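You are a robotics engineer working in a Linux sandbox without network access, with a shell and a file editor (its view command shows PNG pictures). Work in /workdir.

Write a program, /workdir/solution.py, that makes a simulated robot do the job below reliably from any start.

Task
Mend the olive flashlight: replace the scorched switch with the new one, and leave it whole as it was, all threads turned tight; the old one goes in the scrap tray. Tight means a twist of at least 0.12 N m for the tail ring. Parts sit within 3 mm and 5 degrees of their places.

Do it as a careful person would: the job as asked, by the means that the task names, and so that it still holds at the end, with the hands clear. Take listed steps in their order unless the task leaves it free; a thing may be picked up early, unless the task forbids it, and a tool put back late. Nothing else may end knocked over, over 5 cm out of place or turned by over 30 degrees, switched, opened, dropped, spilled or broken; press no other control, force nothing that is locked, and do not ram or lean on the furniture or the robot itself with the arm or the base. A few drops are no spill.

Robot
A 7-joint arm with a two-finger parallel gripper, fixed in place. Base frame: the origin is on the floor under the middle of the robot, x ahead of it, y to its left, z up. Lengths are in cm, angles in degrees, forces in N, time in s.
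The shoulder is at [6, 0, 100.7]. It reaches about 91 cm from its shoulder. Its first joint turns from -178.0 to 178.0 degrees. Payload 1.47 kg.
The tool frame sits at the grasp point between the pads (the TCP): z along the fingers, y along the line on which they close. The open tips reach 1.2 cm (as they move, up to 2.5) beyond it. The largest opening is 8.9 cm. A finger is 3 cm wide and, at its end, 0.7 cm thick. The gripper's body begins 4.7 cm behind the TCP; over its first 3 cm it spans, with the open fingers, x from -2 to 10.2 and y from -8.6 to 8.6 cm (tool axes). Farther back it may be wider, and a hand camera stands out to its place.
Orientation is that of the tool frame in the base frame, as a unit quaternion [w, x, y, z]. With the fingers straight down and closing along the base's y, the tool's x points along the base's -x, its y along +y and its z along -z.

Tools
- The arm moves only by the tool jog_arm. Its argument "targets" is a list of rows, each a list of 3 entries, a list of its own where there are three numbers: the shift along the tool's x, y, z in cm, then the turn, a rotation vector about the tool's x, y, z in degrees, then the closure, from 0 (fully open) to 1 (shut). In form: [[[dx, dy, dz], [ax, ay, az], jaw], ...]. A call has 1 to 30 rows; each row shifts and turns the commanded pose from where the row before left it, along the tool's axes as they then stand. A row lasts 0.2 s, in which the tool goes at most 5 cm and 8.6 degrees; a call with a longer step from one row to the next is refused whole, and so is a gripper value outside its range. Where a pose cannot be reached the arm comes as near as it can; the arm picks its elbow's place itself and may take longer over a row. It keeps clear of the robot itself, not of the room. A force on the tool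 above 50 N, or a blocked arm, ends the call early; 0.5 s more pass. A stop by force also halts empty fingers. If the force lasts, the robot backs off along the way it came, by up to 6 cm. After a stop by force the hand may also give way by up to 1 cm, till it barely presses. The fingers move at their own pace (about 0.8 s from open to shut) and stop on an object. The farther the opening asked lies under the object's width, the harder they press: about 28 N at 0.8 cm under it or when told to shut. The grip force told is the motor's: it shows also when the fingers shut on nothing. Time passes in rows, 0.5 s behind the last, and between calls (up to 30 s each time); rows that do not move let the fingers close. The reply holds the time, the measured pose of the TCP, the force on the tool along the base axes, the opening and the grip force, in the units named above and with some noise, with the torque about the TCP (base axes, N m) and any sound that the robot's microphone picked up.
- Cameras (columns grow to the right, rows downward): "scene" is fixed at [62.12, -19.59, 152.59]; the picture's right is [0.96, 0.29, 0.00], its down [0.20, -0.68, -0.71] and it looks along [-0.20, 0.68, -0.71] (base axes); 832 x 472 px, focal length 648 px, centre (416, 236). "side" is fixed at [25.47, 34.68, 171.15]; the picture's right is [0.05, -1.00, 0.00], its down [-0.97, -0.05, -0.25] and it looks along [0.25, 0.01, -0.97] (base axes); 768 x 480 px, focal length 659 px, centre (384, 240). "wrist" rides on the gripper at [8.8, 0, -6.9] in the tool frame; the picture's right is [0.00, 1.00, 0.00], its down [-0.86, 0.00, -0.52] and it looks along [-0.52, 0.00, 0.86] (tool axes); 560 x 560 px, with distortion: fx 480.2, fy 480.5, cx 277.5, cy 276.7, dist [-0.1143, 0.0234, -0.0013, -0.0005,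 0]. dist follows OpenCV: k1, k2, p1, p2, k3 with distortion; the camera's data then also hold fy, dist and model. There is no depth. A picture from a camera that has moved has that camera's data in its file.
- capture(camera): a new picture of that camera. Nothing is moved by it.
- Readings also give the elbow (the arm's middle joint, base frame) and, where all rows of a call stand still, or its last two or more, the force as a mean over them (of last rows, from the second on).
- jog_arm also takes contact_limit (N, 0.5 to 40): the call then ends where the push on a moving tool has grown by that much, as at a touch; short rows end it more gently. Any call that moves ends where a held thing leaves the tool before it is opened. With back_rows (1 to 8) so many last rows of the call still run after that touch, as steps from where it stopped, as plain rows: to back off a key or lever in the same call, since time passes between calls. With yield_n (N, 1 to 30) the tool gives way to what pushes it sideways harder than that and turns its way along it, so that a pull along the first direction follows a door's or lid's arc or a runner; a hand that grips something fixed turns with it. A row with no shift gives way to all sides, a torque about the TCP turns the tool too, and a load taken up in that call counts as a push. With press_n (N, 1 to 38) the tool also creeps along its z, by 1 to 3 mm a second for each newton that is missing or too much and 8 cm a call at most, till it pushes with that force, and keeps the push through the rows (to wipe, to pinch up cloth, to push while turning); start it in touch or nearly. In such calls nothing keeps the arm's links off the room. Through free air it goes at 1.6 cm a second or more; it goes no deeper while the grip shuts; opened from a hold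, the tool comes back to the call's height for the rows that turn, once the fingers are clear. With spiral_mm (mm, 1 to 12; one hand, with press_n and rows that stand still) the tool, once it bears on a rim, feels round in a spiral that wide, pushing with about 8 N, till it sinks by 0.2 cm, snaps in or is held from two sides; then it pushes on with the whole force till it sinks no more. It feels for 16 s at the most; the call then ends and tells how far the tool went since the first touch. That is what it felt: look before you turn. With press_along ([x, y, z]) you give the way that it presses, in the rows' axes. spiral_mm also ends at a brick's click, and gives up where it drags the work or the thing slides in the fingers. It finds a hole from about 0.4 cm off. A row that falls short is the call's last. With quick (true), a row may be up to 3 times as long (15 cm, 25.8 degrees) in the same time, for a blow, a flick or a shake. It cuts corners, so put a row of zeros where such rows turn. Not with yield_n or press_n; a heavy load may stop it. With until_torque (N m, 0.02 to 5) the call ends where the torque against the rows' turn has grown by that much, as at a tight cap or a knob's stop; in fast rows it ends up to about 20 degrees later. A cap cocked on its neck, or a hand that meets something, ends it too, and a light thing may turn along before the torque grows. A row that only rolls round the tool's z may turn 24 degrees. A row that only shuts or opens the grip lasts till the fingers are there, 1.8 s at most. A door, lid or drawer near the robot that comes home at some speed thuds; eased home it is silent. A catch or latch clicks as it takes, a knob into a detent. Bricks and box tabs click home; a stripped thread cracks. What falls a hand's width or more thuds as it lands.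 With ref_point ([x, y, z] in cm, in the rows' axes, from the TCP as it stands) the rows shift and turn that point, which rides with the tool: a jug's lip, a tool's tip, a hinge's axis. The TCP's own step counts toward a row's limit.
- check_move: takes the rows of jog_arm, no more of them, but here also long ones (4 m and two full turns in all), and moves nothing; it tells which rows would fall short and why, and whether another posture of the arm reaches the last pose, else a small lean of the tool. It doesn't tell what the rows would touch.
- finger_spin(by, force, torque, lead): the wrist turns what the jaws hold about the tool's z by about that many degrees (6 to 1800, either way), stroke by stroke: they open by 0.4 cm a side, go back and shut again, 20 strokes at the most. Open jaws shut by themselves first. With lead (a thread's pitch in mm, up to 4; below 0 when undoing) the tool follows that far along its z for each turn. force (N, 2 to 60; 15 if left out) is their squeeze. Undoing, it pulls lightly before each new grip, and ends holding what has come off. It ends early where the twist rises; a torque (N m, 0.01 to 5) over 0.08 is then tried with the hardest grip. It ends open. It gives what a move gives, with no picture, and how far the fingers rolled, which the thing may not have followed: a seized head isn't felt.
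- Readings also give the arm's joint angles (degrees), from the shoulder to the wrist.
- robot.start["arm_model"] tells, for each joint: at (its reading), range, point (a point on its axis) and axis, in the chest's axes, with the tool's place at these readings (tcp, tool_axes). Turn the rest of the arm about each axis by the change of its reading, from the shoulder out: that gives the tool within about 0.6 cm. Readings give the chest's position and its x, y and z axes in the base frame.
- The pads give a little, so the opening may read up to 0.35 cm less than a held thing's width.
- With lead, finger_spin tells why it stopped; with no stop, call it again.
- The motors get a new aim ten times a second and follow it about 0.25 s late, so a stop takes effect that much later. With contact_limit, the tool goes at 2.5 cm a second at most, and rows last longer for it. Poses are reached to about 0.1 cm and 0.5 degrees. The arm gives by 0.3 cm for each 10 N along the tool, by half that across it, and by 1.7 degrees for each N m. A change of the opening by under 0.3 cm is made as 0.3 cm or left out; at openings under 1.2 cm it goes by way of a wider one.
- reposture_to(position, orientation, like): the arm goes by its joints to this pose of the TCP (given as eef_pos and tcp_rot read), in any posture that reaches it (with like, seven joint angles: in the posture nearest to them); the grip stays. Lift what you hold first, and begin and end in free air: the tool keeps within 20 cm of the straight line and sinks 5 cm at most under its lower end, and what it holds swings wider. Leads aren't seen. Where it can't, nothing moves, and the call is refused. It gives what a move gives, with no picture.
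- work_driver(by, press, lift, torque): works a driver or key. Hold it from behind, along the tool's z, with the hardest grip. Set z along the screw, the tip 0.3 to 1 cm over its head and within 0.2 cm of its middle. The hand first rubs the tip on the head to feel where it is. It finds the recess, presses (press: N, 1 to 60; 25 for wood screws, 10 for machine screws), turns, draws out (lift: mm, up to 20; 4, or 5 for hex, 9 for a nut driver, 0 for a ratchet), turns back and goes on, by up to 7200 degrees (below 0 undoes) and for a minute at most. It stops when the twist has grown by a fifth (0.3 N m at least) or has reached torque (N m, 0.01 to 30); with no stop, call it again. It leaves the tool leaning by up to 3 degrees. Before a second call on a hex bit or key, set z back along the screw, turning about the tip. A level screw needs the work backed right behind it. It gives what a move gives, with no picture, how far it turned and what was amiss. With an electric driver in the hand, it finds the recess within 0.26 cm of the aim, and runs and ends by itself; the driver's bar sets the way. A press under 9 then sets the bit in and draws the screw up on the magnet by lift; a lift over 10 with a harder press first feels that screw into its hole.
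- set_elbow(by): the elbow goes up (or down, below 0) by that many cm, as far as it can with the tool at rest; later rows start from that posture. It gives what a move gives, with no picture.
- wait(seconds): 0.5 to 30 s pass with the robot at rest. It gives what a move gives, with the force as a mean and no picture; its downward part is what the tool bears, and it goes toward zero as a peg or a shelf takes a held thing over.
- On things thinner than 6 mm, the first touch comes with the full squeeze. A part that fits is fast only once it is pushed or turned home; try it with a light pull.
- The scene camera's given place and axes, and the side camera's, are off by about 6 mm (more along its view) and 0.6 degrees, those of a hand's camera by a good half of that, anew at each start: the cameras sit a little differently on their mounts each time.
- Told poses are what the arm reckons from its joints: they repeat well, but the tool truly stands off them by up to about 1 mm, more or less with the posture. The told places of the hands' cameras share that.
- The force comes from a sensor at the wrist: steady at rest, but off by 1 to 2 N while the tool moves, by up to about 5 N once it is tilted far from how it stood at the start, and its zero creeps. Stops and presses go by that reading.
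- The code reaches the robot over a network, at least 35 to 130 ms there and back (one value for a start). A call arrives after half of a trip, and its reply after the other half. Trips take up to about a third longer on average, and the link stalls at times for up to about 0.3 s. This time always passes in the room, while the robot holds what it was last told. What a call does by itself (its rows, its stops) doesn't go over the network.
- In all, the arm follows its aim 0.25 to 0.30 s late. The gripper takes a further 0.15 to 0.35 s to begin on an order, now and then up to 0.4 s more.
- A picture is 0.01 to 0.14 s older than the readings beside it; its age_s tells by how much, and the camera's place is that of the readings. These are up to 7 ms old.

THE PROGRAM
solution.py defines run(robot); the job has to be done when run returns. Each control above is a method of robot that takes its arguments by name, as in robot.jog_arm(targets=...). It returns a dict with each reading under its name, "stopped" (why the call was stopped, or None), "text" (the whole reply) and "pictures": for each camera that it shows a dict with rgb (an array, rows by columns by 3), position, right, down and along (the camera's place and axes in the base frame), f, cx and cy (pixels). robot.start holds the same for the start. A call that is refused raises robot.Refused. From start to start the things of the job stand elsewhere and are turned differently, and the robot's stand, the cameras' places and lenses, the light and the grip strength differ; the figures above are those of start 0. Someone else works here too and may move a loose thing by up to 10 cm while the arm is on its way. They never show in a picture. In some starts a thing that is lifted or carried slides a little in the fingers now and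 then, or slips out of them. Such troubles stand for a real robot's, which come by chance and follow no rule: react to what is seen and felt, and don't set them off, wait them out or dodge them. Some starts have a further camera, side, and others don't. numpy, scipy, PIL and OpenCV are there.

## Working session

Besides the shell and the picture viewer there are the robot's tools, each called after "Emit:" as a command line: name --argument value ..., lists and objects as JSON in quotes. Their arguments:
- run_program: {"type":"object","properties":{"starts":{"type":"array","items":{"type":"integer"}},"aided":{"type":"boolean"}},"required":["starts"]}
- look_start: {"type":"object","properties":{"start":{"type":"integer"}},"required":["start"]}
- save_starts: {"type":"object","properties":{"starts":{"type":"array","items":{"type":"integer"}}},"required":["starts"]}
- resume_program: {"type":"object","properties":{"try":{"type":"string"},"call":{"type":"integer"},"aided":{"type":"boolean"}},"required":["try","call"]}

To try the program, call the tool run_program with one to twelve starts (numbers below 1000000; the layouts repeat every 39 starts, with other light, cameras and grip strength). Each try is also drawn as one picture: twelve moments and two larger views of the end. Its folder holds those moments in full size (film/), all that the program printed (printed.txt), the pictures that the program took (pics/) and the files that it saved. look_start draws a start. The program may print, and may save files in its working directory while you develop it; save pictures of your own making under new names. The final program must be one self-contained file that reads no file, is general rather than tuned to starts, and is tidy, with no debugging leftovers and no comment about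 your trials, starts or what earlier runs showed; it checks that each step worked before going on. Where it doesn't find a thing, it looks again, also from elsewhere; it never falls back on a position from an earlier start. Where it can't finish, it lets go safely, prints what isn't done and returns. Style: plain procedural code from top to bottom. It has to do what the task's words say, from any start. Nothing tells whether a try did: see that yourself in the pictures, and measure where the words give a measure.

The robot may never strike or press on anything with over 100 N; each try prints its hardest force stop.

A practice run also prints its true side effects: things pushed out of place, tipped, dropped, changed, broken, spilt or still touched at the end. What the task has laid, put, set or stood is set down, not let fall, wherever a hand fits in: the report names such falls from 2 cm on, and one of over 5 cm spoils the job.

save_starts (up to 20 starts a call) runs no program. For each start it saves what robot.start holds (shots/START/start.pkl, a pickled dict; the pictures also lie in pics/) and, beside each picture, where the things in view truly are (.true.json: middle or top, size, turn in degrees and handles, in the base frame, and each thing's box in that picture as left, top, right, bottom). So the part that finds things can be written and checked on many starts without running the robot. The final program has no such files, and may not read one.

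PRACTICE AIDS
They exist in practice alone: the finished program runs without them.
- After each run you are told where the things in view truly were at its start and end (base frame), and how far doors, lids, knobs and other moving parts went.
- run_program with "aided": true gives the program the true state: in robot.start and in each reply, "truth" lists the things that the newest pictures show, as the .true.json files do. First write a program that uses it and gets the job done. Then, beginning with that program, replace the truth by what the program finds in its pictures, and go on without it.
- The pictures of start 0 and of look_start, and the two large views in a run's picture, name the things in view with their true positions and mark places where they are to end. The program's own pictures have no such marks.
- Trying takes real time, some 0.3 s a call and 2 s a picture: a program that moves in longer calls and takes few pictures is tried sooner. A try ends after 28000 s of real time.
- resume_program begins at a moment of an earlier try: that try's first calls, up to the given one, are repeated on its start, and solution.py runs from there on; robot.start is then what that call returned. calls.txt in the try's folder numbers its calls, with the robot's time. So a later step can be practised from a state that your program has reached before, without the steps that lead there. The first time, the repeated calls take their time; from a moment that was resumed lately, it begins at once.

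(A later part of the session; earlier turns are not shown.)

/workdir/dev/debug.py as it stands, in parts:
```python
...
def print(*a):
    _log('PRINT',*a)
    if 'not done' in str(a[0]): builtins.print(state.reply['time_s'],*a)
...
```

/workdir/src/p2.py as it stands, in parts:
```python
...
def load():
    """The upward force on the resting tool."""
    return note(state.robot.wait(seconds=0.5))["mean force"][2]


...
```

```bash
cd /workdir && cat src/p4.py
```

```text
# ---------------------------------------------------------------- choosing poses

def hand_points(opening):
    """Points that fill the hand, in the tool's axes."""
    gap, (x, _, z) = opening / 2, state.wrist_eye
    boxes = [((-1.5, gap, 1.1), (1.5, gap + 0.75, 2.5)), ((-1.5, gap, -1), (1.5, gap + 1.5, 1.1)),
             ((-1.7, gap, -4), (1.7, gap + 3.2, -1)), ((-2, 0, -9), (2, gap + 4.4, -4)),
             ((-4, 0, -22), (4.4, 5.2, -4.5)), ((-5.8, 0, -12.3), (-4, 2.2, -7.7)), ((4, 0, z - 2.8), (x + 2.5, 2.3, z + 2.2))]
    half = np.concatenate([np.stack(np.meshgrid(*(np.linspace(a, b, int((b - a) / 1.4) + 2) for a, b in zip(*box))),
                                    -1).reshape(-1, 3) for box in boxes])
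    return np.concatenate([half, half * (1, -1, 1)])


def widened(heights, margin):
    return cv2.dilate(heights.astype(np.float32), disc(margin))


def cheapest(options, opening, loose=False, back=0.0):
    """The best of some (cost, place, axes, ...) options that the arm reaches, also from back cm behind.

    Nearness to things, a far roll of the wrist and the roll of a failed try all add to the cost.
    """
    heights = np.maximum(state.heights, np.where(loose, state.floor + 2.2, 0))
    maps = [widened(heights, margin) for margin in (0.25, 0.75, 1.5, 3)]
    hand, ranked = hand_points(opening), []
    for cost, place, axes, *rest in options:
        points = place + np.concatenate([hand, hand - (0, 0, back)]) @ axes.T
        cells, wrist = cells_of(points), roll_for(place, axes)
        depths = np.array([(layer[cells] - points[:, 2]).max() for layer in maps])
        cost += np.clip(depths, 0, 1.5) @ (12, 2, 1, 0.5) + abs(wrist - state.reply["joint angles"][6]) / 250
        cost += 3 * sum(abs(axes[:, 1] @ side) > 0.8 for side in state.blocked)
        if depths[0] < 2.5:
            ranked.append((cost, place, axes, *rest))
    for _, place, axes, *rest in sorted(ranked, key=lambda option: option[0]):
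        behind = place - back * axes[:, 2]
        postures = [joints_for(point, axes) for point in (place, aloft(place), aloft(behind))]
        if all(joints is not None for joints in postures):
            links = arm_at(postures[0])[0]
            links = np.concatenate([np.linspace(links[i], links[i + 1], 12) for i in (3, 5)])
            if (links[:, 2] - 7 > maps[-1][cells_of(links)]).all():
                return place, axes, *rest
    raise Mishap("the hand finds no room or reach")


def lowest_finger_corner(tips, axes, opening):
    return tips[2] - 1.5 * abs(axes[2, 0]) - (opening / 2 + 0.75) * abs(axes[2, 1])


def grasp_pose(body, side, skew):
    """The pose that closes on a part along side, turned about it by skew degrees off the part's axis.

    Returns its place and axes, and how far the hand has to hold back to keep off the ground.
    """
    shape, foot, axis = body
    side = unit(side - axis * (side @ axis))
    way = turn(side * np.radians(skew)) @ -axis
    axes = np.column_stack([np.cross(side, way), side, way])
    tips = foot + axis * GRIPS[shape][0]
    if skew:
        low, high, *_ = max(SHAPES[shape], key=lambda piece: piece[2])
        tips = foot + axis * (low + high) / 2 + axes @ (0.8 * axes[2, 0], 0, 0.6)
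    ground = middle_of(body)[2] - depth_below_middle(shape, axis)
    short = max(0, ground + 0.15 - lowest_finger_corner(tips, axes, opening_for(shape, skew))) / max(-way[2], 0.1)
    return tips - way * (short + tip_reach(GRIPS[shape][2] + 0.7)), axes, short


def opening_for(shape, skew):
    return max(GRIPS[shape][1], 3.8) if skew else GRIPS[shape][1]


def grasp_options(body):
    """Grasps along a part's axis, and skewed ones after which it can be stood up elsewhere."""
    tilt, options = degrees_between(body[2], UP), []
    level = unit(np.cross(UP, body[2])) if 2 < tilt < 178 else frame_of(body[2])[:, 0]
    for angle in range(0, 360, 15):
        side = turn(body[2] * np.radians(angle)) @ level
        for skew in range(-180, 180, 10) if abs(side[2]) < 0.15 else (0,):
            place, axes, short = grasp_pose(body, side, skew)
            lean = degrees_between(axes[:, 2], -UP)
            if lean < 58 and axes[2, 0] > -0.62 and short < (0.8 if skew else 0.3):
                still_tilted = max(skew - 55, -skew - 30, 0)
                options.append((8 * bool(skew) + 0.08 * still_tilted + 0.03 * lean + 2 * short + 3 * abs(side[2]), place, axes, skew))
    return options


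def set_down_options(spot, upright):
    """Poses that put the held part on a spot, as nearly upright as they can if that is asked for."""
    shape, _, axis = state.held
    ideal, options = np.degrees(np.arctan2(axis[0], -axis[2])) * upright, []
    for lean in {*range(-35, 61, 5), float(np.clip(ideal, -35, 60))}:
        for azimuth in range(0, 360, 15):
            axes = pointing(-UP, azimuth) @ turn((0, np.radians(lean), 0))
            place = spot + UP * depth_below_middle(shape, axes @ axis) - axes @ middle_of(state.held)
            place[2] += max(0, spot[2] - lowest_finger_corner(place + 2.5 * axes[:, 2], axes, 0))
            options.append((0.08 * abs(lean - ideal) + upright * 0.3 * min(abs(lean - ideal), 12), place, axes))
    return options


def free_spot(pic):
    """The roomiest spot on the mat, or else on the bench between mat, fixture and tray."""
    radius = max(piece[2] for piece in SHAPES[state.held[0]])
    things = state.mat | state.plate | state.tray
    bench = cv2.fillConvexPoly(np.zeros(things.shape, np.uint8), cv2.convexHull(cv2.findNonZero(things.astype(np.uint8))), 1)
    seen = labels_at(without_flashlight(pic), map_points(MAT_HEIGHT)) != NOTHING
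    room = np.minimum(depth_in(~loose_things(pic, held_body())), depth_in(seen) + 1.5)
    merit = (np.minimum(room, 4.2) + 0.08 * np.minimum(distance_from(state.neck), 15) + 1.2 * state.mat
             - 0.5 * np.maximum(distance_from(state.shoulder) - 67, 0))
    level = np.maximum(depth_in(state.mat), depth_in((bench > 0) & ~things & (state.clutter == 0))) > radius + 0.9
    if not (level & (room > radius + 0.5)).any():
        raise Trouble("there is no free spot to set a part down")
    return on_floor(map_points(0)[np.unravel_index(np.where(level, merit, -np.inf).argmax(), merit.shape)])


# ---------------------------------------------------------------- looking

def picture(camera="wrist"):
    shot = state.robot.capture(camera=camera)["pictures"][camera]
    pic = read_picture(shot, state.casts[camera])
    if camera == "wrist":
        pic = blanked(remounted(pic, state.mount), *finger_solids(*pose(), state.reply["opening"]))
    return pic


def look_at(point, height=0.0, roll_by=0):
    """A wrist picture of a point from above, with a free line of sight and the wrist rolled by about roll_by."""
    options, screens = [], widened(state.heights, 1.5)
    for pull in range(0, 36, 4):
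        inward = np.sign(45 - np.hypot(*(point - state.shoulder)[:2])) * heading(bearing(point))
        place = aloft((*(point + pull * inward)[:2], height))
        for azimuth in range(0, 360, 20):
            axes = pointing(unit(point - place), azimuth)
            sight = np.linspace(point, place + axes @ state.wrist_eye, 30)[4:]
            change = abs(roll_for(place, axes) - state.reply["joint angles"][6])
            cost = pull / 4 + abs(change - roll_by) / 40 + 4 * (screens[cells_of(sight)] > sight[:, 2]).any()
            options.append((cost, place, axes))
    travel(*cheapest(options, state.opening))
    return picture()


def look_at_stack(wrist=None):
    """A wrist picture from straight over the flashlight, with the last joint at about the given angle."""
    wrist = np.clip(state.reply["joint angles"][6], -150, 150) if wrist is None else wrist
    travel(aloft(state.neck), pointing(-UP, bearing(state.neck) - wrist))
    return picture()


def lay_out_map(neck):
    state.neck, state.corner = neck, neck - (CELL * CELLS / 2, CELL * CELLS / 2, NECK_HEIGHT)
    state.mat = state.tray = state.plate = np.zeros((CELLS, CELLS), bool)
    state.clutter = np.zeros((CELLS, CELLS))
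    draw_map()


def find_flashlight(pics):
    """Finds the tail in the given pictures, or else by looking around, and then from two sides with the wrist."""
    height = pose()[0][2]
    sightings = [s for s in map(spot_tail, pics) if s]
    for azimuth in (0, 40, -40, 80, -80):
        if not sightings:
            state.neck = np.array([*(state.shoulder + 48 * heading(azimuth))[:2], height - 8.5])
            travel(aloft(state.neck), pointing(-UP, azimuth + 150))
            sightings = [s for s in map(spot_tail, map(picture, state.casts)) if s]
    near = []
    for _ in range(5):
        if sightings and len(near) < 2:
            lay_out_map(meeting_point(sightings + near) - 2.9 * UP)
            near += [s for s in [spot_tail(look_at(state.neck, height - 4, 120 if near else 0))] if s]
    if len(near) < 2:
        raise Trouble("the olive flashlight was not found")
    lay_out_map(meeting_point(near) - 2.9 * UP)


def touch_ring():
    """The height of the ring's top, felt with a finger tip on either side of the button."""
    grip(2.3)
    over = state.neck + UP * (2.5 + tip_reach(2.3))
    settle(over + 2.4 * UP, pointing(-UP, bearing(state.neck) - state.reply["joint angles"][6]))
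    touched = feel(over - 2.4 * UP, 3)
    height = pose()[0][2] - tip_reach(2.3)
    rise()
    if not touched:
        raise Mishap("the ring's top was not felt")
    return height


def measure_flashlight():
    """Fixes the flashlight's place and the wrist camera's mounting from three sides and a touch."""
    side = np.sign(state.reply["joint angles"][6] + 1e-3)
    pics = [look_at_stack(wrist) for wrist in (120 * side, 0, -120 * side)]
    sightings = [s for s in map(spot_tail, pics) if s]
    if len(sightings) < 2:
        raise Mishap("the flashlight is not under the hand")
    spans, mount = WIDE_SPANS, (0.35, 0.35, 0.5, 0.006, 0.006, 0.006)
    tail, support, _ = fit_outline(pics, ("tail", meeting_point(sightings) - 2.9 * UP, UP),
                                   (0.5, 0.5, 0.7, 1e-3, 1e-3, *mount), spans=spans)
    if support < 0.4:
        raise Mishap("the tail's outline does not fit")
    state.neck = tail[1]
    state.neck[2] = touch_ring() - 2.5
    tail, support, change = fit_outline(pics, ("tail", state.neck, UP), (0.3, 0.3, 1e-3, 1e-3, 1e-3, *mount), spans=spans)
    if support < 0.4:
        raise Mishap("the tail's outline does not fit")
    state.mount = state.mount + change
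    lay_out_map(tail[1])
    return [remounted(pic, change) for pic in pics]


def survey(pics):
    """Maps fixture, mat, tray and clutter from high over the flashlight."""
    grip(WIDEST)
    state.views = list(pics)
    for wrist in np.sign(state.reply["joint angles"][6] + 1e-3) * np.array([135, 45, -45, -135]):
        place = state.neck + 19 * UP - heading(bearing(state.neck)) * max(0, distance_from(state.shoulder)[cells_of(state.neck)] - 60)
        travel(place, pointing(-UP, bearing(place) - wrist))
        state.views.append(picture())
    state.plate, _ = find_rectangle(state.views, WHITE, PLATE_HEIGHT, PLATE_SIDES, within=7)
    state.mat, _ = find_rectangle(state.views, BLUE, MAT_HEIGHT, MAT_SIDES)
    state.tray, _ = find_rectangle(state.views, RED, TRAY_RIM, TRAY_SIDES)
    state.views += [picture(camera) for camera in state.casts if camera != "wrist"]
    state.clutter = carve_clutter(state.views)
    draw_map()
    if not (state.mat.any() and state.tray.any()):
        raise Mishap("the mat or the scrap tray was not found")
    score, body = best_of(find_part(pic, "new switch") for pic in state.views[3:7])
    state.last_seen["new switch"] = middle_of(body) if body else map_points(0)[state.mat].mean(0)


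def find_tray():
    """Looks at the tray until all of it shows under the hand; returns the picture and the middle of its floor."""
    for attempt in range(5):
        middle = map_points(TRAY_FLOOR)[state.tray].mean(0)
        pic = look_at(middle, state.neck[2] + 12, 90 * (attempt > 1))
        cells, miss = find_rectangle([pic], RED, TRAY_RIM, TRAY_SIDES, within=45)
        if cells.any():
            state.tray = cells
            draw_map()
            if miss < 1.8:
                return pic, map_points(TRAY_FLOOR)[cells].mean(0)
    raise Mishap("the scrap tray was not found")


def locate(shape):
    """Finds a loose part: where it was last seen, then in wider looks. Returns a picture of it and its body."""
    first = on_floor(state.last_seen[shape])
    around = sorted((on_floor(state.neck + 19 * heading(azimuth)) for azimuth in range(0, 360, 60)),
                    key=lambda point: np.linalg.norm(point - first))
    looks = [(first, 0, 0), (first, 17, 120), (first, 17, 120)] + [(point, 19, 60) for point in around]
    for point, height, roll_by in looks:
        try:
            pic = look_at(point, state.neck[2] + height, roll_by)
            if height:
                state.views.append(pic)
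                state.clutter = carve_clutter(state.views)
                draw_map()
            score, body = find_part(pic, shape)
            if score > 0.42 and (height or score < 0.58 or np.linalg.norm(body[1] - point) > 5):
                pic = look_at(on_floor(middle_of(body)), 0, 60 * (score < 0.58))
                score, body = find_part(pic, shape)
        except Mishap:
            continue
        if score > 0.52:
            state.last_seen[shape] = middle_of(body)
            return pic, body
    raise Trouble(f"the {shape} was not found")


def top_of_stack(shapes):
    """A picture of the flashlight and the body on top of it: one of the shapes, or else the empty neck.

    The part that was handled last may also lie askew.
    """
    def in_seat(shape):
        return judged([pic], (shape, state.neck + UP * SEATS[shape], UP), (0.12, 0.12, 0.1, 0.05, 0.05))

    for wrist in (None, 100, -100, 0):
        pic, last = look_at_stack(wrist), state.handled
        score, body = best_of(map(in_seat, shapes))
        if last in shapes and (body[0] != last or score < 0.6):
            askew = [best_pose(pic, last, state.neck + UP * (SEATS[last] + over), {15, 30, *RESTS[last]}, 0.4)
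                     for over in (0.3, 1.0)]
            score, body = best_of([(score + 0.03, body), *askew])
        if score < 0.5:
            score, body = in_seat("neck")
        if score >= 0.5:
            return pic, body
    raise Mishap("what lies on top of the flashlight is unclear")


def is_seated(body):
    offset = body[1] - state.neck - UP * SEATS[body[0]]
    return np.hypot(*offset[:2]) < 0.28 and abs(offset[2]) < 0.22 and degrees_between(body[2], UP) < 5
```

```bash
cd /workdir && cat src/p5.py; cat dev/debug.py dev/chaos.py dev/lib.py dev/sum.py dev/t21.py dev/restore.py
```

```text
# ---------------------------------------------------------------- handling parts

def held_body():
    place, axes = pose()
    shape, foot, axis = state.held
    return shape, place + axes @ foot, axes @ axis


def hold(body):
    """Closes the fingers on a body and notes where it sits in them."""
    shape, foot, axis = body
    if not GRIPS[shape][2] + 0.15 < grip(GRIPS[shape][2]) < 2 * max(piece[2] for piece in SHAPES[shape]) + 0.35:
        raise Mishap(f"the fingers missed the {shape}")
    place, axes = pose()
    state.held = shape, (foot - place) @ axes * (1, 0, 1), unit(axis @ axes * (1, 0, 1))


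def release():
    shape, foot, axis = held_body()
    state.last_seen[shape], state.held = foot, None
    grip(max(state.reply["opening"] + 1.3, GRIPS[shape][1]))
    place, axes = pose()
    move(place - 3 * axes[:, 2], step=1.5)


def foot_in_hand(pic):
    """Where the held part shows across the tool's axis, whether or not it has slid down between the fingers."""
    place, axes = pose()
    own = SimpleNamespace(**{**vars(pic), "eye": (pic.eye - place) @ axes, "axes": axes.T @ pic.axes})
    shape, foot, axis = state.held
    fits = [fit_outline([own], (shape, foot + slide * UP, axis), (0.06, 0.08, 0.15, 0.015, 0.015), spans=FINE_SPANS)
            for slide in (0, 0.25, 0.5, 0.75)]
    (_, seen, _), support, _ = max(fits, key=lambda fit: fit[1])
    return foot + np.clip(seen - foot, -0.12, 0.12) * (1, 1, 0) * (0.8 if support > 0.3 else 0)


def take(pic, body):
    """Picks up a part that was seen in a picture. Tells whether it is held along its axis, ready to be put in."""
    shape = body[0]
    state.last_seen[shape] = middle_of(body)
    stacked = body[1][2] > state.neck[2] - 1
    body = steadied(pic, body, stacked)
    _, axes, skew = cheapest(grasp_options(body), opening_for(shape, body[2][2] < 0.7), loose_things(pic, body), back=4.0)
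    grip(opening_for(shape, skew))
    travel(grasp_pose(body, axes[:, 1], skew)[0] - 4.0 * axes[:, 2], axes)
    near = picture()
    score, closer = judged([near], body, (0.25, 0.25, 0.08, 0.08, 0.08))
    if score < 0.48 or np.linalg.norm(middle_of(closer) - middle_of(body)) > 0.6:
        raise Mishap(f"the {shape} is not where it was seen")
    body = steadied(near, closer, stacked)
    place, axes, _ = grasp_pose(body, axes[:, 1], skew)
    settle(place - 2.6 * axes[:, 2], axes)
    if not (move(place, axes, step=0.3, contact_limit=4) and settle(place, axes)) and np.linalg.norm(pose()[0] - place) > 0.25:
        state.blocked.append(axes[:, 1])
        raise Mishap(f"something is in the fingers' way at the {shape}")
    state.blocked.clear()
    hold(body)
    move(place + 3.2 * (-axes[:, 2] if stacked and not skew else UP), step=0.8)
    return not skew


def steadied(pic, body, stacked):
    """A body that seems to stand upright on its seat or the floor, refitted as doing exactly so."""
    shape, foot, axis = body
    if shape == "spacer" and axis[2] < 0:
        foot, axis = foot + axis * 1.2, -axis
    ground = state.neck[2] + SEATS[shape] if stacked else on_floor(foot)[2] - SHAPES[shape][0][0] / 2
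    if degrees_between(axis, UP) > 6 or abs(foot[2] - ground) > 0.25:
        return shape, foot, axis
    return fit_outline([pic], (shape, np.array([*foot[:2], ground]), UP), (0.2, 0.2, 0.02, 1e-3, 1e-3))[0]


def set_down(pic, spot, upright):
    """Lowers the held part on to a spot until it touches, and lets go."""
    loose = loose_things(pic, held_body())
    place, axes = cheapest(set_down_options(spot, upright), state.reply["opening"] + 1.3, loose, back=3.0)
    travel(place + 2.2 * UP, axes)
    if not move(place + 1.0 * UP, step=0.3, contact_limit=3) or feel(place - 0.8 * UP, 2):
        return release()
    raise Mishap("nothing was felt under the part")


def park():
    pic = look_at(map_points(MAT_HEIGHT)[state.mat].mean(0), state.neck[2] + 11)
    set_down(pic, free_spot(pic), upright=True)


def bin_held():
    set_down(*find_tray(), upright=False)


def put_in(under):
    """Lowers the held part into its seat on the part under it, and tries again where it catches on a rim.

    The part may have slid down between the fingers, so it can touch a little early and still be home.
    """
    shape, _, axis = state.held
    clear = SEATS[under] + length_of(under) + 0.8 - SEATS[shape]
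    for nudge in (0, 0, 0, 0.06, -0.06, 0):
        pic = look_at_stack(-60 if shape == "tail ring" else None)
        base, support, _ = fit_outline([pic], (under, state.neck + UP * SEATS[under], UP),
                                       (0.15, 0.15, 0.02, 0.01, 0.01), [held_body()])
        if support < 0.35:
            break
        foot, axes = foot_in_hand(pic), turn(np.cross(pose()[1] @ axis, UP)) @ pose()[1]
        aim = (base[1] + state.neck) / 2 if shape == "tail ring" else base[1]
        place = np.array([*aim[:2], state.neck[2] + SEATS[shape]]) - axes @ (foot + (nudge, 0, 0))
        settle(place + clear * UP, axes)
        if any(feel(place + over * UP, 2.5) for over in (1.1, 0.6, -0.5)) and pose()[0][2] - place[2] < 0.62:
            return
        move(place + (clear + 0.5) * UP, step=1)
    raise Mishap(f"the {shape} did not go into its seat")


def free_hand():
    """Sets down what is held, opens the fingers and backs away."""
    for _ in range(3):
        try:
            if state.held:
                park()
        except Mishap as mishap:
            print(mishap)
    if state.held:
        feel(on_floor(pose()[0]) + 2 * UP, 2)
        release()
    if state.reply["opening"] < 5:
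        grip(max(state.reply["opening"] + 1, 3.6))
    place, axes = pose()
    if place[2] < aloft(place)[2] - 3:
        move(place - 2.5 * axes[:, 2], step=1.5)
    rise()


def persist(step, tries):
    """Repeats a step until it tells that its aim is reached; tells whether it was."""
    for _ in range(tries):
        try:
            if step():
                return True
        except (Mishap, Trouble, state.robot.Refused) as error:
            print(error)
            free_hand()
            if isinstance(error, Trouble):
                break
            note(state.robot.wait(seconds=2))
    return False


# ---------------------------------------------------------------- the steps of the job

def get_bearings():
    find_flashlight([picture(camera) for camera in state.casts])
    survey(measure_flashlight())
    return True


def unscrew_ring():
    """Turns the ring off stroke by stroke, until a light pull no longer lifts the flashlight with it."""
    grip(GRIPS["tail ring"][1])
    score, tail = judged([look_at_stack(145)], ("tail", state.neck, UP), (0.2, 0.2, 0.3, 0.01, 0.01))
    if score < 0.45:
        raise Mishap("the tail does not show where it was")
    ring = ("tail ring", np.array([*state.neck[:2], max(state.neck[2], tail[1][2] - 0.1)]), UP)
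    place, axes, _ = grasp_pose(ring, pose()[1][:, 1], 0)
    if not settle(place, axes):
        raise Mishap("the fingers did not get round the ring")
    for stroke in range(8):
        empty = load()
        if grip(GRIPS["tail ring"][2]) < 3.2 or not roll(-300, PITCH * 300 / 360):
            raise Mishap("the ring did not turn")
        place[2] = pose()[0][2]
        if stroke >= 3:
            move(place + 0.7 * UP, step=0.3)
            if load() > empty - 1.5:
                hold(("tail ring", pose()[0] - UP * (GRIPS["tail ring"][0] + tip_reach(3.6)), UP))
                state.unscrewed = True
                move(place + 4 * UP, step=0.8)
                park()
                return True
            move(place, step=0.3)
        grip(GRIPS["tail ring"][1])
        roll(300)
        settle(place, axes)
    raise Trouble("the tail ring does not come off")


def take_apart():
    """Takes the uppermost part off the flashlight; tells when its neck is empty."""
    if not state.unscrewed:
        unscrew_ring()
    pic, body = top_of_stack(("tail ring", "boot", "spacer", "old switch"))
    if body[0] == "neck":
        state.neck[:2] = body[1][:2]
        return True
    state.handled = body[0]
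    take(pic, body)
    bin_held() if body[0] == "old switch" else park()


def scrap_old_switch():
    """Tells whether the old switch lies in the tray, and else brings it there."""
    pic, _ = find_tray()
    inside = map_points(TRAY_FLOOR + 0.8)[depth_in(state.tray) > 1.2]
    score, body = find_part(pic, "old switch")
    if score < 0.52:
        if np.isin(labels_at(pic, inside), (DARK, GOLD)).sum() * CELL ** 2 > 1.5 and state.tray[cells_of(state.last_seen["old switch"])]:
            return True
        pic, body = locate("old switch")
    if depth_in(state.tray)[cells_of(middle_of(body))] > 1:
        return True
    take(pic, body)
    bin_held()


def screw_ring_on():
    """Turns the ring down until the twist is reached; tells whether it then sits as low as it did at first."""
    state.held, state.unscrewed, stopped = None, False, None
    for _ in range(5):
        stopped = note(state.robot.finger_spin(by=1800, force=20, torque=TORQUE, lead=10 * PITCH))["stopped"]
        if stopped:
            break
    grip(5.4)
    rise()
    look_at_stack(0)
    return "torque asked" in (stopped or "") and touch_ring() < state.neck[2] + 2.5 + 0.12


def put_together():
    """Puts the next part on the flashlight; tells when the ring is on and tight."""
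    order = ("neck", "new switch", "spacer", "boot", "tail ring")
    if not state.unscrewed:
        unscrew_ring()
    pic, body = top_of_stack(order[1:])
    shape = body[0]
    if shape == "neck" or shape != "tail ring" and is_seated(body):
        shape = order[order.index(shape) + 1]
        pic, body = locate(shape)
    state.handled = shape
    if not take(pic, body):
        return park()
    put_in(order[order.index(shape) - 1])
    if shape == "tail ring":
        return screw_ring_on()
    release()
    return False


def run(robot):
    start = robot.start
    state.robot, state.reply, state.opening = robot, start, WIDEST
    state.held, state.handled, state.unscrewed = None, "tail ring", False
    state.last_seen, state.blocked, state.mount = {}, [], np.zeros(6)
    state.casts = {camera: colour_cast(shot["rgb"]) for camera, shot in start["pictures"].items()}
    state.wrist_eye = (np.array(start["pictures"]["wrist"]["position"]) - pose()[0]) @ pose()[1]
    read_arm_model(start)
    lay_out_map(pose()[0] - 8.5 * UP)
    if not (persist(get_bearings, 3) and persist(take_apart, 14)):
        print("not done: the old switch is not out, the new one is not in, and the flashlight may be open")
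        return
    persist(scrap_old_switch, 6)
    whole = persist(put_together, 24)
    scrapped = persist(scrap_old_switch, 4)
    print("the flashlight is whole, with the new switch" if whole else "not done: the flashlight is not back together")
    print("the old switch is in the scrap tray" if scrapped else "not done: the old switch is not in the scrap tray")


# ======== development logging
import builtins, pickle, functools, traceback
_f=open('log.txt','w'); np.set_printoptions(precision=2,suppress=True,linewidth=200); _n=[0]; _depth=[0]; _T={}; _pics=[]
def _fmt(x):
    if isinstance(x,SimpleNamespace): return f'pic{getattr(x,"n","")}'
    if isinstance(x,np.ndarray): return str(x) if x.size<=7 else (f'z{x[:,2]}y{x[:,1]}' if x.shape==(3,3) else 'arr')
    if isinstance(x,(tuple,list)): return '('+','.join(map(_fmt,x))+')' if len(x)<8 else 'list'
    if isinstance(x,float): return f'{x:.2f}'
    return getattr(x,'__name__',None) or str(x)[:60]
def _log(*a): builtins.print(' '*_depth[0],*a,file=_f,flush=True)
def print(*a):
    _log('PRINT',*a)
    if 'not done' in str(a[0]): builtins.print(state.reply['time_s'],*a)
def _wrap(name,enter=False):
    f=globals()[name]
    @functools.wraps(f)
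    def g(*a,**k):
        if enter: _log('>',name,*map(_fmt,a),'t',state.reply['time_s'],'call',_n[0]); _depth[0]+=1
        try: r=f(*a,**k)
        finally: _depth[0]-=enter
        if not enter: _log(name,*map(_fmt,a),'=',_fmt(r),*(('held',_fmt(state.held)) if name in('hold','check_hold') else ()),*(('at',pose()[0],state.reply['contact_force']) if name in('feel','settle') else ()))
        return r
    globals()[name]=g
for _k in 'find_flashlight measure_flashlight survey find_tray locate take park bin_held put_in free_hand unscrew_ring take_apart scrap_old_switch put_together screw_ring_on release'.split(): _wrap(_k,True)
for _k in 'touch_ring foot_in_hand settle find_part top_of_stack is_seated cheapest free_spot hold feel load find_rectangle steadied'.split(): _wrap(_k)
_fit=fit_outline
def fit_outline(*a,**k):
    import sys
    r=_fit(*a,**k); c=sys._getframe(1).f_code.co_name; c2=sys._getframe(2).f_code.co_name
    if c in('measure_flashlight','put_in'): _log('fit',c,_fmt(r))
    return r
_judged=judged
def judged(*a,**k):
    import sys
    r=_judged(*a,**k); c=sys._getframe(1).f_code.co_name
    if c in('take','unscrew_ring') or c=='in_seat' and r[0]>0.4: _log('judged',c,_fmt(r))
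    return r
_picture=picture
def picture(camera='wrist'):
    p=_picture(camera); p.n=len(_pics); shot=_last[0]['pictures'][camera]
    T={t['name']:t for t in _last[0].get('truth') or []}
    _pics.append(dict(cam=camera,shot={**shot,'rgb':cv2.imencode('.png',shot['rgb'])[1]},pose=pose(),opening=state.reply['opening'],T=T,mount=state.mount,cast=state.casts[camera],held=state.held,
        st={k:(np.packbits(v) if getattr(v,'dtype',0)==bool else v.astype('f2') if k=='clutter' else v.copy()) for k,v in vars(state).items() if k in('neck','corner','mat','tray','plate','clutter')}))
    _log(f'pic{p.n}',camera,pose()[0],'op',state.reply['opening'],*[f"|{n[-6:]} {t['centre']} {t['tilt']}" for n,t in T.items() if 'centre' in t and any(w in n for w in('switch','ring')) and 'solder' not in n and 'fan' not in n and np.hypot(*(np.array(t['centre'])-pose()[0])[:2])<6])
    return p
_last=[None]
class _Robot:
    def __init__(s,r): s.r=r; s.start=r.start; s.Refused=r.Refused
    def __getattr__(s,k):
        def f(**a):
            _n[0]+=1
            try: r=getattr(s.r,k)(**a)
            except s.r.Refused as e: _log('REFUSED',k,str(e)[:300]); raise
            _last[0]=r
            if k!='capture':
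                if r['stopped'] and 'changed by as much' not in r['stopped'] or k=='finger_spin': _log('STOP',k,r['time_s'],r['eef_pos'],r['stopped'],r.get('fingers rolled'),r['moment'])
                for l in r['text'].split('\n'):
                    if 'heard' in l: _log('SOUND',r['time_s'],l)
            return r
        return f
_run=run
def run(robot):
    try: _run(_Robot(robot))
    except Exception: _log(traceback.format_exc()); builtins.print(traceback.format_exc()[-600:])
    pickle.dump(_pics,open('pics.pkl','wb'))

# ======== development: let parts fall on purpose
import random
_travel=travel; _drops=[0]; _rng=[None]
def travel(place,axes):
    if _rng[0] is None: _rng[0]=random.Random(int(abs(state.neck[0]*1000+state.mount[0]*1e5)))
    R=_rng[0]
    if state.held and _drops[0]<DROPS and R.random()<0.3:
        _drops[0]+=1; p0=pose()[0]; mode=R.random()
        if mode<0.25: goal=p0+(aloft(p0)-p0)*R.random()
        else: rise(); p0=pose()[0]; goal=p0+(aloft(place)-p0)*R.random()
        n=int(np.linalg.norm(goal-p0)/2)+1; d=((goal-p0)/n@pose()[1]).tolist(); c=closure(); o=float(np.clip(1-(state.reply['opening']+0.8)/WIDEST,0,1))
        rows=[[d,[0,0,0],c if i<n-3 else o] for i in range(n)]+[[[0,0,0],[0,0,0],o]]*4
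        _log('CHAOS',state.held[0],'at',goal,'neck',state.neck)
        state.robot.jog_arm(targets=rows[-30:]); note(state.robot.jog_arm(targets=[[[0,0,0],[0,0,0],c]]))
    _travel(place,axes)
DROPS=3
_locate=locate
def locate(shape):
    n={'boot':'switch boot','spacer':'switch spacer','old switch':'scorched switch'}.get(shape,shape)
    try: return _locate(shape)
    finally:
        t=[p['T'][n] for p in _pics if n in p['T']][-1:]
        _log('TRUE',shape,*[(x['centre'],x['tilt']) for x in t])
import sys; sys.path.insert(0,'/workdir/dev')
import pickle,glob,time,json
for f in sorted(glob.glob('/workdir/src/p[0-9].py')): exec(compile(open(f).read(),f,'exec'))
from data import load as load_run,RUNS,sheet
import data
np.set_printoptions(precision=2,suppress=True,linewidth=170)
CAL=pickle.load(open('/workdir/dev/cal2.pkl','rb'))
PAL=np.array([(0,0,0),(255,0,255),(30,30,30),(200,170,120),(255,255,255),(60,160,0),(255,120,0),(200,0,0),(255,255,0),(0,90,255),(110,60,20)],'u1')
def getpic(e,cast,mount=None):
    s=data.pic(e); w='model' in s and s['rgb'].shape[0]==s['rgb'].shape[1]
    p=read_picture(s,cast); p.rgb=s['rgb']
    if w and mount is not None: p=remounted(p,mount)
    if w: p=blanked(p,*finger_solids(*e['pose'],e['opening']))
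    return p
def draw(pic,bodies,rad=2.2,S=300,centre=None,lab=False):
    c=middle_of(bodies[0]) if centre is None else centre; u=project(pic,c); R=rad*pic.focal[0]/np.linalg.norm(c-pic.eye); k=S/(2*R)
    M=np.array([[k,0,S/2-k*u[0]],[0,k,S/2-k*u[1]]])
    im=cv2.warpAffine(PAL[pic.labels] if lab else pic.rgb,M,(S,S),flags=cv2.INTER_NEAREST if lab else cv2.INTER_CUBIC)
    for b in bodies:
        P,_=outline(b,pic,[o for o in bodies if o is not b])
        for u in project(pic,P)@M[:,:2].T+M[:,2]: cv2.circle(im,tuple((u*16).astype(int)),12,(0,255,255),-1,cv2.LINE_AA,4)
    return im
def text(im,t):
    im=np.ascontiguousarray(im); cv2.putText(im,t,(3,14),0,0.45,(0,0,0),3); cv2.putText(im,t,(3,14),0,0.45,(255,255,255),1); return im
NAME={'tail ring':'tail ring','switch boot':'boot','switch spacer':'spacer','new switch':'new switch','scorched switch':'old switch'}
def setup(run):
    L=load_run(run); n=int(run.split('start')[1]); cast=colour_cast(data.pic(L[0])['rgb'])
    c=np.array(L[1]['T']['tail ring']['centre']); state.neck=np.array([c[0],c[1],87.9]); state.corner=state.neck-(45,45,NECK_HEIGHT)
    pics=[getpic(e,cast,CAL[run]) for e in L if e['tag'] in('survey','top','cal')]
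    st=pickle.load(open(f'/workdir/shots/{n%39}/start.pkl','rb'))
    fixed=[read_picture(st['pictures'][k],colour_cast(st['pictures'][k]['rgb'])) for k in('scene',)]
    W=[without_flashlight(p) for p in pics]; F=[without_flashlight(p) for p in fixed]
    state.mat,m1=find_rectangle(W,BLUE,MAT_HEIGHT,MAT_SIDES); state.tray,m2=find_rectangle(W,RED,TRAY_RIM,TRAY_SIDES); state.plate,m3=find_rectangle(W,WHITE,PLATE_HEIGHT,PLATE_SIDES,7)
    state.clutter=carve_clutter(W+F); draw_map()
    return L,cast,(m1,m2,m3)
def mapim(extra=None):
    h=state.heights-state.corner[2]; im=cv2.applyColorMap((np.sqrt(h/18).clip(0,1)*255).astype('u1'),cv2.COLORMAP_JET)[...,::-1].copy()
    if extra is not None: im[extra]=255
    return im[::-1,::-1].copy()


def lp(run):
    """load pics.pkl of a debug run"""
    d=glob.glob(f'/workdir/runs/{run}*/pics.pkl')[0]
    return pickle.load(open(d,'rb'))
def gp(e):
    """rebuild picture + state from a pics.pkl entry"""
    s=dict(e['shot']); s['rgb']=cv2.imdecode(s['rgb'],1)
    p=read_picture(s,e['cast']); p.rgb=s['rgb']
    if e['cam']=='wrist': p=blanked(remounted(p,e['mount']),*finger_solids(*e['pose'],e['opening']))
    st=e['st']
    if 'mat' in st:
        state.neck=st['neck'].copy(); state.corner=st['corner'].copy()
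        for k in('mat','tray','plate'): setattr(state,k,np.unpackbits(st[k])[:CELLS*CELLS].reshape(CELLS,CELLS)>0)
        state.clutter=st['clutter'].astype('f4'); draw_map()
    state.held=e['held']
    return p
import sys,glob,re
for d in sorted(glob.glob(f'/workdir/runs/{sys.argv[1]}*/log.txt'),key=lambda s:int(re.search(r'start(\d+)',s)[1])):
    L=open(d).read().split('\n'); ins=[]
    for l in L:
        if '> put_in' in l: ins.append(0)
        if 'fit put_in' in l: ins[-1]+=1
    sc=lambda k:[float(re.search(r'\((\d\.\d+)',l)[1]) for l in L if k in l]
    fp=[float(re.search(r'= \((\d\.\d+)',l)[1]) for l in L[[i for i,l in enumerate(L) if 'take_apart' in l][0] if any('take_apart' in l for l in L) else 0:] if 'find_part' in l]
    print(d.split('/')[-2],'ins',ins,'cal',[re.search(r'\),(0\.\d+)',l)[1] for l in L if 'fit measure' in l][-1:],'take',min(sc('judged take'),default=0),'find',[x for x in fp if x<0.62],'ring',[l.split()[-1] for l in L if 'touch_ring' in l],'rect',[l.split(',')[-1][:-1] for l in L if 'find_rectangle' in l])
    for l in L:
        if 'PRINT' in l and 'slipped' not in l and 'is whole' not in l and 'is in the scrap' not in l or 'STOP' in l and 'finger_spin' not in l and 'left the tool' not in l or 'CHAOS' in l or 'TRUE' in l and not l.endswith(', 0)') or 'REFUSED' in l or 'Error' in l: print('     ',l.strip()[:130])
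exec(open('/workdir/dev/lib.py').read())
import collections
SH=("tail ring", "boot", "spacer", "old switch","new switch", "neck")
res=collections.defaultdict(list)
for run in RUNS:
    L=load_run(run); cast=colour_cast(data.pic(L[0])['rgb'])
    c=np.array(L[1]['T']['tail ring']['centre']); state.neck=np.array([c[0],c[1],87.9])
    for i,e in enumerate(L):
        if 'pic' not in e or not(e['tag']=='stack' or e['tag'].startswith('post')): continue
        if np.hypot(*(e['pose'][0]-state.neck)[:2])>1.5: continue
        on=[(t['centre'][2],NAME[n]) for n,t in e['T'].items() if n in NAME and np.hypot(*(np.array(t['centre'])-state.neck)[:2])<1.2 and t['centre'][2]>87]
        key='+'.join(n for z,n in sorted(on)) or 'neck'
        p=getpic(e,cast,CAL[run]); row=[]
        for s in SH:
            b,sup,_=fit_outline([p],(s,state.neck+UP*SEATS[s],UP),(0.12,0.12,0.1,0.05,0.05)); _,col,shown=match_colours(p,b)
            row+=[sup,col,0.6*sup+0.4*col]
        res[key].append(row)
print(' '*30,SH)
for k,v in res.items():
    v=np.array(v); print(k,len(v))
    for j,n in enumerate(('sup','col','tot')): print('   ',n,'  '.join(f'{v[:,3*s+j].min():5.2f}..{v[:,3*s+j].max():4.2f}' for s in range(6)))

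def restore(robot,run_,i,start):
    """state as it was at picture i of an earlier debug run"""
    import glob
    e=pickle.load(open(glob.glob(f'/workdir/runs/{run_}*/pics.pkl')[0],'rb')); st=e[i]['st']
    s0=pickle.load(open(f'/workdir/shots/{start}/start.pkl','rb'))
    state.robot=_Robot(robot); state.reply=s0
    state.wrist_eye = (np.array(s0["pictures"]["wrist"]["position"]) - pose()[0]) @ pose()[1]
    read_arm_model(s0); state.reply=robot.start; state.opening=robot.start['opening']; _last[0]=robot.start
    state.held, state.handled, state.unscrewed = None, "tail ring", True
    state.last_seen, state.blocked, state.mount, state.views = {}, [], e[i]['mount'], []
    state.casts={x['cam']:x['cast'] for x in e}
    state.neck=st['neck'].copy(); state.corner=st['corner'].copy()
    for k in('mat','tray','plate'): setattr(state,k,np.unpackbits(st[k])[:CELLS*CELLS].reshape(CELLS,CELLS)>0)
    state.clutter=st['clutter'].astype('f4'); draw_map()
    for x in e[:i+1]:
        if x['cam']=='wrist' and x['pose'][0][2]>104: state.views.append(remounted(read_picture({**x['shot'],'rgb':cv2.imdecode(x['shot']['rgb'],1)},x['cast']),x['mount']))
        for n,m in {'tail ring':'tail ring','switch boot':'boot','switch spacer':'spacer','new switch':'new switch','scorched switch':'old switch'}.items():
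            if n in x['T']: state.last_seen[m]=np.array(x['T'][n]['centre'])
def truth(n):
    r=state.robot.capture(camera='wrist'); t=[t for t in r.get('truth') or [] if t['name']==n]
    return (np.array(t[0]['centre']),t[0]['tilt']) if t else (None,None)
def run(robot):
    try: experiment(robot)
    except Exception: _log(traceback.format_exc()); builtins.print(traceback.format_exc()[-600:])
    pickle.dump(_pics,open('pics.pkl','wb'))
```

```bash
cd /workdir && cat dev/t27.py dev/t28.py; python3 -c "
import pickle
for o in pickle.load(open('dev/odd.pkl','rb')): print(o)" | head -70; ls runs | tail -60 | tr '\n' ' '; nproc
```

```text
exec(open('/workdir/dev/lib.py').read())
ims=[]; cases=[]
for d in sorted(glob.glob('/workdir/runs/019*/pics.pkl')):
    P=pickle.load(open(d,'rb'))
    for i,e in enumerate(P):
        if e['cam']!='wrist' or 'mat' not in e['st']: continue
        for n,t in e['T'].items():
            if n in NAME and t['tilt']>5 and 76<t['centre'][2]<82 :
                s=e['shot']; c=np.array(t['centre']); q=(c-s['position'])@np.column_stack([s['right'],s['down'],s['along']])
                if q[2]>0 and abs(q[0]/q[2])<0.5 and -0.5<q[1]/q[2]<0.3: cases.append((d.split('/')[-2],i,n,t['tilt'],c,q[2]))
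pickle.dump(cases,open('/workdir/dev/odd.pkl','wb'))
import collections; print(collections.Counter((c[2],round(c[3]/6)*6) for c in cases))
sel=[]
for key in (('scorched switch',119),('scorched switch',143),('new switch',119)):
    cs=sorted([c for c in cases if c[2]==key[0] and abs(c[3]-key[1])<4],key=lambda c:c[5]); sel+=cs[:10:2] if len(cs)>9 else cs[:5]
for run,i,n,tilt,c,dist in sel:
    p=gp(lp(run)[i]); ims.append(text(draw(p,[],centre=c,S=200,rad=1.9),f'{run[9:]}:{i} {tilt} d{dist:.0f}'))
sheet(ims,5)
exec(open('/workdir/dev/lib.py').read())
cases=pickle.load(open('/workdir/dev/odd.pkl','rb')); ims=[]; cur=None
for run,i,n,tilt,c,dist in cases:
    if n!='scorched switch' or dist>36 or i%2: continue
    if run!=cur: P=lp(run); cur=run
    p=gp(P[i]); 
    if labels_at(without_flashlight(p),c)==0: continue
    u=np.rint(project(p,c)).astype(int); R=int(1.3*480/dist); rgb=cv2.GaussianBlur(p.rgb.astype('f4'),(0,0),0.7); 
    ims+=[draw(p,[],centre=c,S=125,rad=1.9),draw(p,[],centre=c,S=125,rad=1.9,lab=True)]
    h=hue_of(rgb)-P[i]['cast']; w=np.s_[max(u[1]-R,0):u[1]+R,max(u[0]-R,0):u[0]+R]
    m=(h[w][...,0]>0.17)&(h[w][...,0]<0.6)&(h[w][...,1]<-0.15)&(rgb[w].max(2)<140)
    if m.sum()>20: print(run[4:],i,tilt,np.median(h[w][m],0),h[w][m].std(0),np.median(rgb[w][m],0),round(m.mean(),2))
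sheet(ims[:40],8)
('019_start13', 28, 'scorched switch', 119, array([73. , 31.9, 77. ]), np.float64(28.145709999999998))
('019_start13', 29, 'scorched switch', 119, array([73. , 31.9, 77. ]), np.float64(15.897219000000005))
('019_start13', 30, 'scorched switch', 119, array([73. , 31.9, 77. ]), np.float64(30.442311999999998))
('019_start13', 31, 'scorched switch', 119, array([73. , 31.9, 77. ]), np.float64(16.298428))
('019_start13', 32, 'scorched switch', 119, array([73.1, 32.1, 77. ]), np.float64(30.476439))
('019_start13', 33, 'scorched switch', 119, array([73.1, 32.1, 77. ]), np.float64(27.372481))
('019_start13', 34, 'scorched switch', 119, array([73.1, 32.1, 77. ]), np.float64(27.339535999999995))
('019_start13', 35, 'scorched switch', 119, array([73.1, 32.1, 77. ]), np.float64(35.13125))
('019_start13', 36, 'scorched switch', 119, array([73.1, 32.1, 77. ]), np.float64(27.345311000000002))
('019_start13', 37, 'scorched switch', 119, array([73.1, 32.1, 77. ]), np.float64(28.134375000000006))
('019_start13', 38, 'scorched switch', 119, array([73.1, 32.1, 77. ]), np.float64(28.134494999999998))
('019_start13', 39, 'scorched switch', 119, array([73.1, 32.1, 77. ]), np.float64(28.179016999999998))
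('019_start13', 41, 'scorched switch', 119, array([73.1, 32.1, 77. ]), np.float64(30.408412999999996))
('019_start14', 17, 'tail ring', 20, array([50.7, 30.8, 77.9]), np.float64(30.919434999999993))
('019_start14', 20, 'switch boot', 180, array([50.7, 26. , 76.8]), np.float64(32.788056000000005))
('019_start14', 20, 'tail ring', 20, array([50.7, 30.8, 77.9]), np.float64(30.999356))
('019_start14', 24, 'switch boot', 180, array([50.7, 26. , 76.8]), np.float64(24.106392))
('019_start14', 26, 'switch boot', 180, array([50.7, 26. , 76.8]), np.float64(24.017848000000004))
('019_start14', 27, 'tail ring', 20, array([50.7, 30.8, 77.9]), np.float64(26.19724299999999))
('019_start14', 29, 'switch boot', 180, array([50.7, 26. , 76.8]), np.float64(24.34431))
('019_start14', 30, 'switch boot', 180, array([50.7, 26. , 76.8]), np.float64(24.285727))
('019_start14', 31, 'switch boot', 180, array([50.7, 26. , 76.8]), np.float64(33.50719000000001))
('019_start14', 31, 'tail ring', 20, array([50.7, 30.8, 77.9]), np.float64(30.95123))
('019_start14', 33, 'switch boot', 180, array([50.7, 26. , 76.8]), np.float64(24.750094999999998))
('019_start14', 34, 'switch boot', 180, array([50.7, 26. , 76.8]), np.float64(24.821864))
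('019_start14', 35, 'switch boot', 180, array([50.7, 26. , 76.8]), np.float64(31.947823000000007))
('019_start14', 35, 'tail ring', 20, array([50.7, 30.8, 77.9]), np.float64(28.869013))
('019_start14', 36, 'switch boot', 180, array([50.7, 26. , 76.8]), np.float64(27.26319))
('019_start14', 36, 'tail ring', 20, array([50.7, 30.8, 77.9]), np.float64(23.876279999999994))
('019_start14', 37, 'switch boot', 180, array([50.7, 26. , 76.8]), np.float64(15.498916999999999))
('019_start14', 37, 'tail ring', 20, array([50.7, 30.8, 77.9]), np.float64(10.899026999999995))
('019_start14', 38, 'switch boot', 180, array([50.7, 26. , 76.8]), np.float64(27.290200000000002))
('019_start14', 38, 'tail ring', 20, array([50.7, 30.8, 77.9]), np.float64(23.925519999999995))
('019_start14', 39, 'switch boot', 180, array([50.7, 26. , 76.8]), np.float64(27.254051))
('019_start14', 39, 'tail ring', 20, array([50.7, 30.8, 77.9]), np.float64(23.86925099999999))
('019_start14', 40, 'switch boot', 180, array([50.7, 26. , 76.8]), np.float64(15.59711))
('019_start14', 40, 'tail ring', 20, array([50.7, 30.8, 77.9]), np.float64(11.004519999999996))
('019_start14', 41, 'switch boot', 180, array([50.7, 26. , 76.8]), np.float64(27.37303400000001))
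('019_start14', 41, 'tail ring', 20, array([50.7, 30.8, 77.9]), np.float64(24.006064000000002))
('019_start14', 42, 'switch boot', 180, array([50.7, 26. , 76.8]), np.float64(27.296646000000006))
('019_start14', 42, 'tail ring', 20, array([50.7, 30.8, 77.9]), np.float64(23.907415999999998))
('019_start14', 43, 'switch boot', 180, array([50.7, 26. , 76.8]), np.float64(15.638914))
('019_start14', 43, 'tail ring', 20, array([50.7, 30.8, 77.9]), np.float64(11.060743999999994))
('019_start14', 44, 'switch boot', 180, array([50.7, 26. , 76.8]), np.float64(27.319329000000003))
('019_start14', 44, 'tail ring', 20, array([50.7, 30.8, 77.9]), np.float64(23.958268999999994))
('019_start14', 45, 'switch boot', 180, array([50.7, 26. , 76.8]), np.float64(27.265476000000003))
('019_start14', 45, 'tail ring', 20, array([50.7, 30.8, 77.9]), np.float64(23.886515999999993))
('019_start14', 46, 'switch boot', 180, array([50.7, 26. , 76.8]), np.float64(15.590409000000001))
('019_start14', 46, 'tail ring', 20, array([50.7, 30.8, 77.9]), np.float64(11.000778999999998))
('019_start14', 47, 'switch boot', 180, array([50.7, 26. , 76.8]), np.float64(27.297358000000006))
('019_start14', 47, 'tail ring', 20, array([50.7, 30.8, 77.9]), np.float64(23.934558))
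('019_start14', 48, 'switch boot', 180, array([50.7, 26. , 76.8]), np.float64(27.262632))
('019_start14', 48, 'tail ring', 20, array([50.7, 30.8, 77.9]), np.float64(23.87861199999999))
('019_start14', 49, 'switch boot', 180, array([50.7, 26. , 76.8]), np.float64(15.560204))
('019_start14', 49, 'tail ring', 20, array([50.7, 30.8, 77.9]), np.float64(11.274733999999993))
('019_start14', 50, 'tail ring', 20, array([50.7, 30.8, 77.9]), np.float64(30.641096999999988))
('019_start14', 51, 'tail ring', 20, array([50.7, 30.8, 77.9]), np.float64(27.04265799999999))
('019_start14', 52, 'switch boot', 115, array([39.8, 31.7, 77.6]), np.float64(25.65005600000001))
('019_start14', 52, 'tail ring', 20, array([50.7, 30.8, 77.9]), np.float64(25.945596))
('019_start14', 53, 'switch boot', 115, array([39.8, 31.7, 77.6]), np.float64(26.49479600000001))
('019_start14', 54, 'switch boot', 115, array([39.8, 31.7, 77.6]), np.float64(15.303442000000002))
('019_start14', 55, 'switch boot', 180, array([40.1, 31.6, 77.4]), np.float64(36.872592000000004))
('019_start14', 55, 'tail ring', 20, array([50.7, 30.8, 77.9]), np.float64(31.051082))
('019_start14', 56, 'switch boot', 180, array([40.1, 31.6, 77.4]), np.float64(26.754569999999998))
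('019_start14', 57, 'switch boot', 180, array([40.1, 31.6, 77.4]), np.float64(15.665489999999998))
('019_start14', 58, 'tail ring', 20, array([50.7, 30.8, 77.9]), np.float64(26.967877999999995))
('019_start14', 59, 'tail ring', 20, array([50.7, 30.7, 77.9]), np.float64(26.898624999999992))
('019_start14', 60, 'switch boot', 180, array([40.4, 31.8, 77.4]), np.float64(26.00471599999999))
('019_start14', 60, 'tail ring', 20, array([50.7, 30.7, 77.9]), np.float64(25.96343599999999))
('019_start14', 61, 'switch boot', 180, array([40.4, 31.8, 77.4]), np.float64(15.499426999999997))
003_start0 004_start0 005_start0 006_start0 007_start0 008_start0 009_start0 010_start0 010_start10 010_start15 010_start18 010_start6 010_start9 011_start46 011_start55 011_start58 011_start62 011_start63 011_start65 011_start67 011_start69 011_start70 011_start74 012_start55 012_start67 013_start0 014_start0 015_start1 015_start27 015_start38 015_start4 016_start38 017_start11 017_start12 017_start2 017_start21 017_start25 017_start3 017_start36 017_start46 017_start55 017_start58 017_start67 017_start70 018_start55 019_start13 019_start14 019_start16 019_start17 019_start19 019_start20 019_start22 019_start5 019_start7 019_start8 2Traceback (most recent call last):
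  File "<string>", line 3, in <module>
    for o in pickle.load(open('dev/odd.pkl','rb')): print(o)
                                                    ~~~~~^^^
BrokenPipeError: [Errno 32] Broken pipe
```

```bash
cd /workdir && python3 dev/t28.py | head -30
```

```text
start13 28 119 [ 0.33 -0.4 ] [0.05 0.07] [66.89 45.43 28.36] 0.44
start13 30 119 [ 0.27 -0.36] [0.04 0.06] [67.04 48.91 32.46] 0.33
start13 32 119 [ 0.26 -0.35] [0.08 0.07] [59.83 43.59 28.75] 0.33
start13 34 119 [ 0.27 -0.35] [0.07 0.06] [68.67 50.05 33.28] 0.3
start13 36 119 [ 0.36 -0.39] [0.09 0.09] [53.13 35.04 21.09] 0.48
start13 38 119 [ 0.35 -0.39] [0.09 0.08] [58.76 39.19 24.46] 0.45
start7 26 119 [ 0.47 -0.31] [0.11 0.1 ] [44.42 25.87 17.1 ] 0.21
start7 30 119 [ 0.43 -0.26] [0.12 0.09] [46.64 26.76 18.36] 0.17
start7 38 119 [ 0.42 -0.27] [0.1  0.08] [39.8  23.3  14.97] 0.23
start7 40 119 [ 0.36 -0.2 ] [0.09 0.05] [34.81 21.61 15.95] 0.14
start7 44 119 [ 0.38 -0.23] [0.12 0.07] [53.01 33.24 24.67] 0.17
start7 50 119 [ 0.47 -0.31] [0.11 0.1 ] [42.17 23.89 15.19] 0.22
start7 54 119 [ 0.38 -0.24] [0.1  0.05] [53.54 33.08 23.34] 0.16
start8 22 143 [ 0.27 -0.15] [0.12 0.  ] [95.77 68.33 55.98] 0.03
start8 30 143 [ 0.22 -0.18] [0.07 0.02] [87.64 64.9  51.35] 0.46
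start8 48 143 [ 0.2  -0.16] [0.07 0.01] [60.88 45.1  35.81] 0.13
start8 52 143 [ 0.21 -0.17] [0.06 0.01] [52.35 38.63 30.18] 0.11
```

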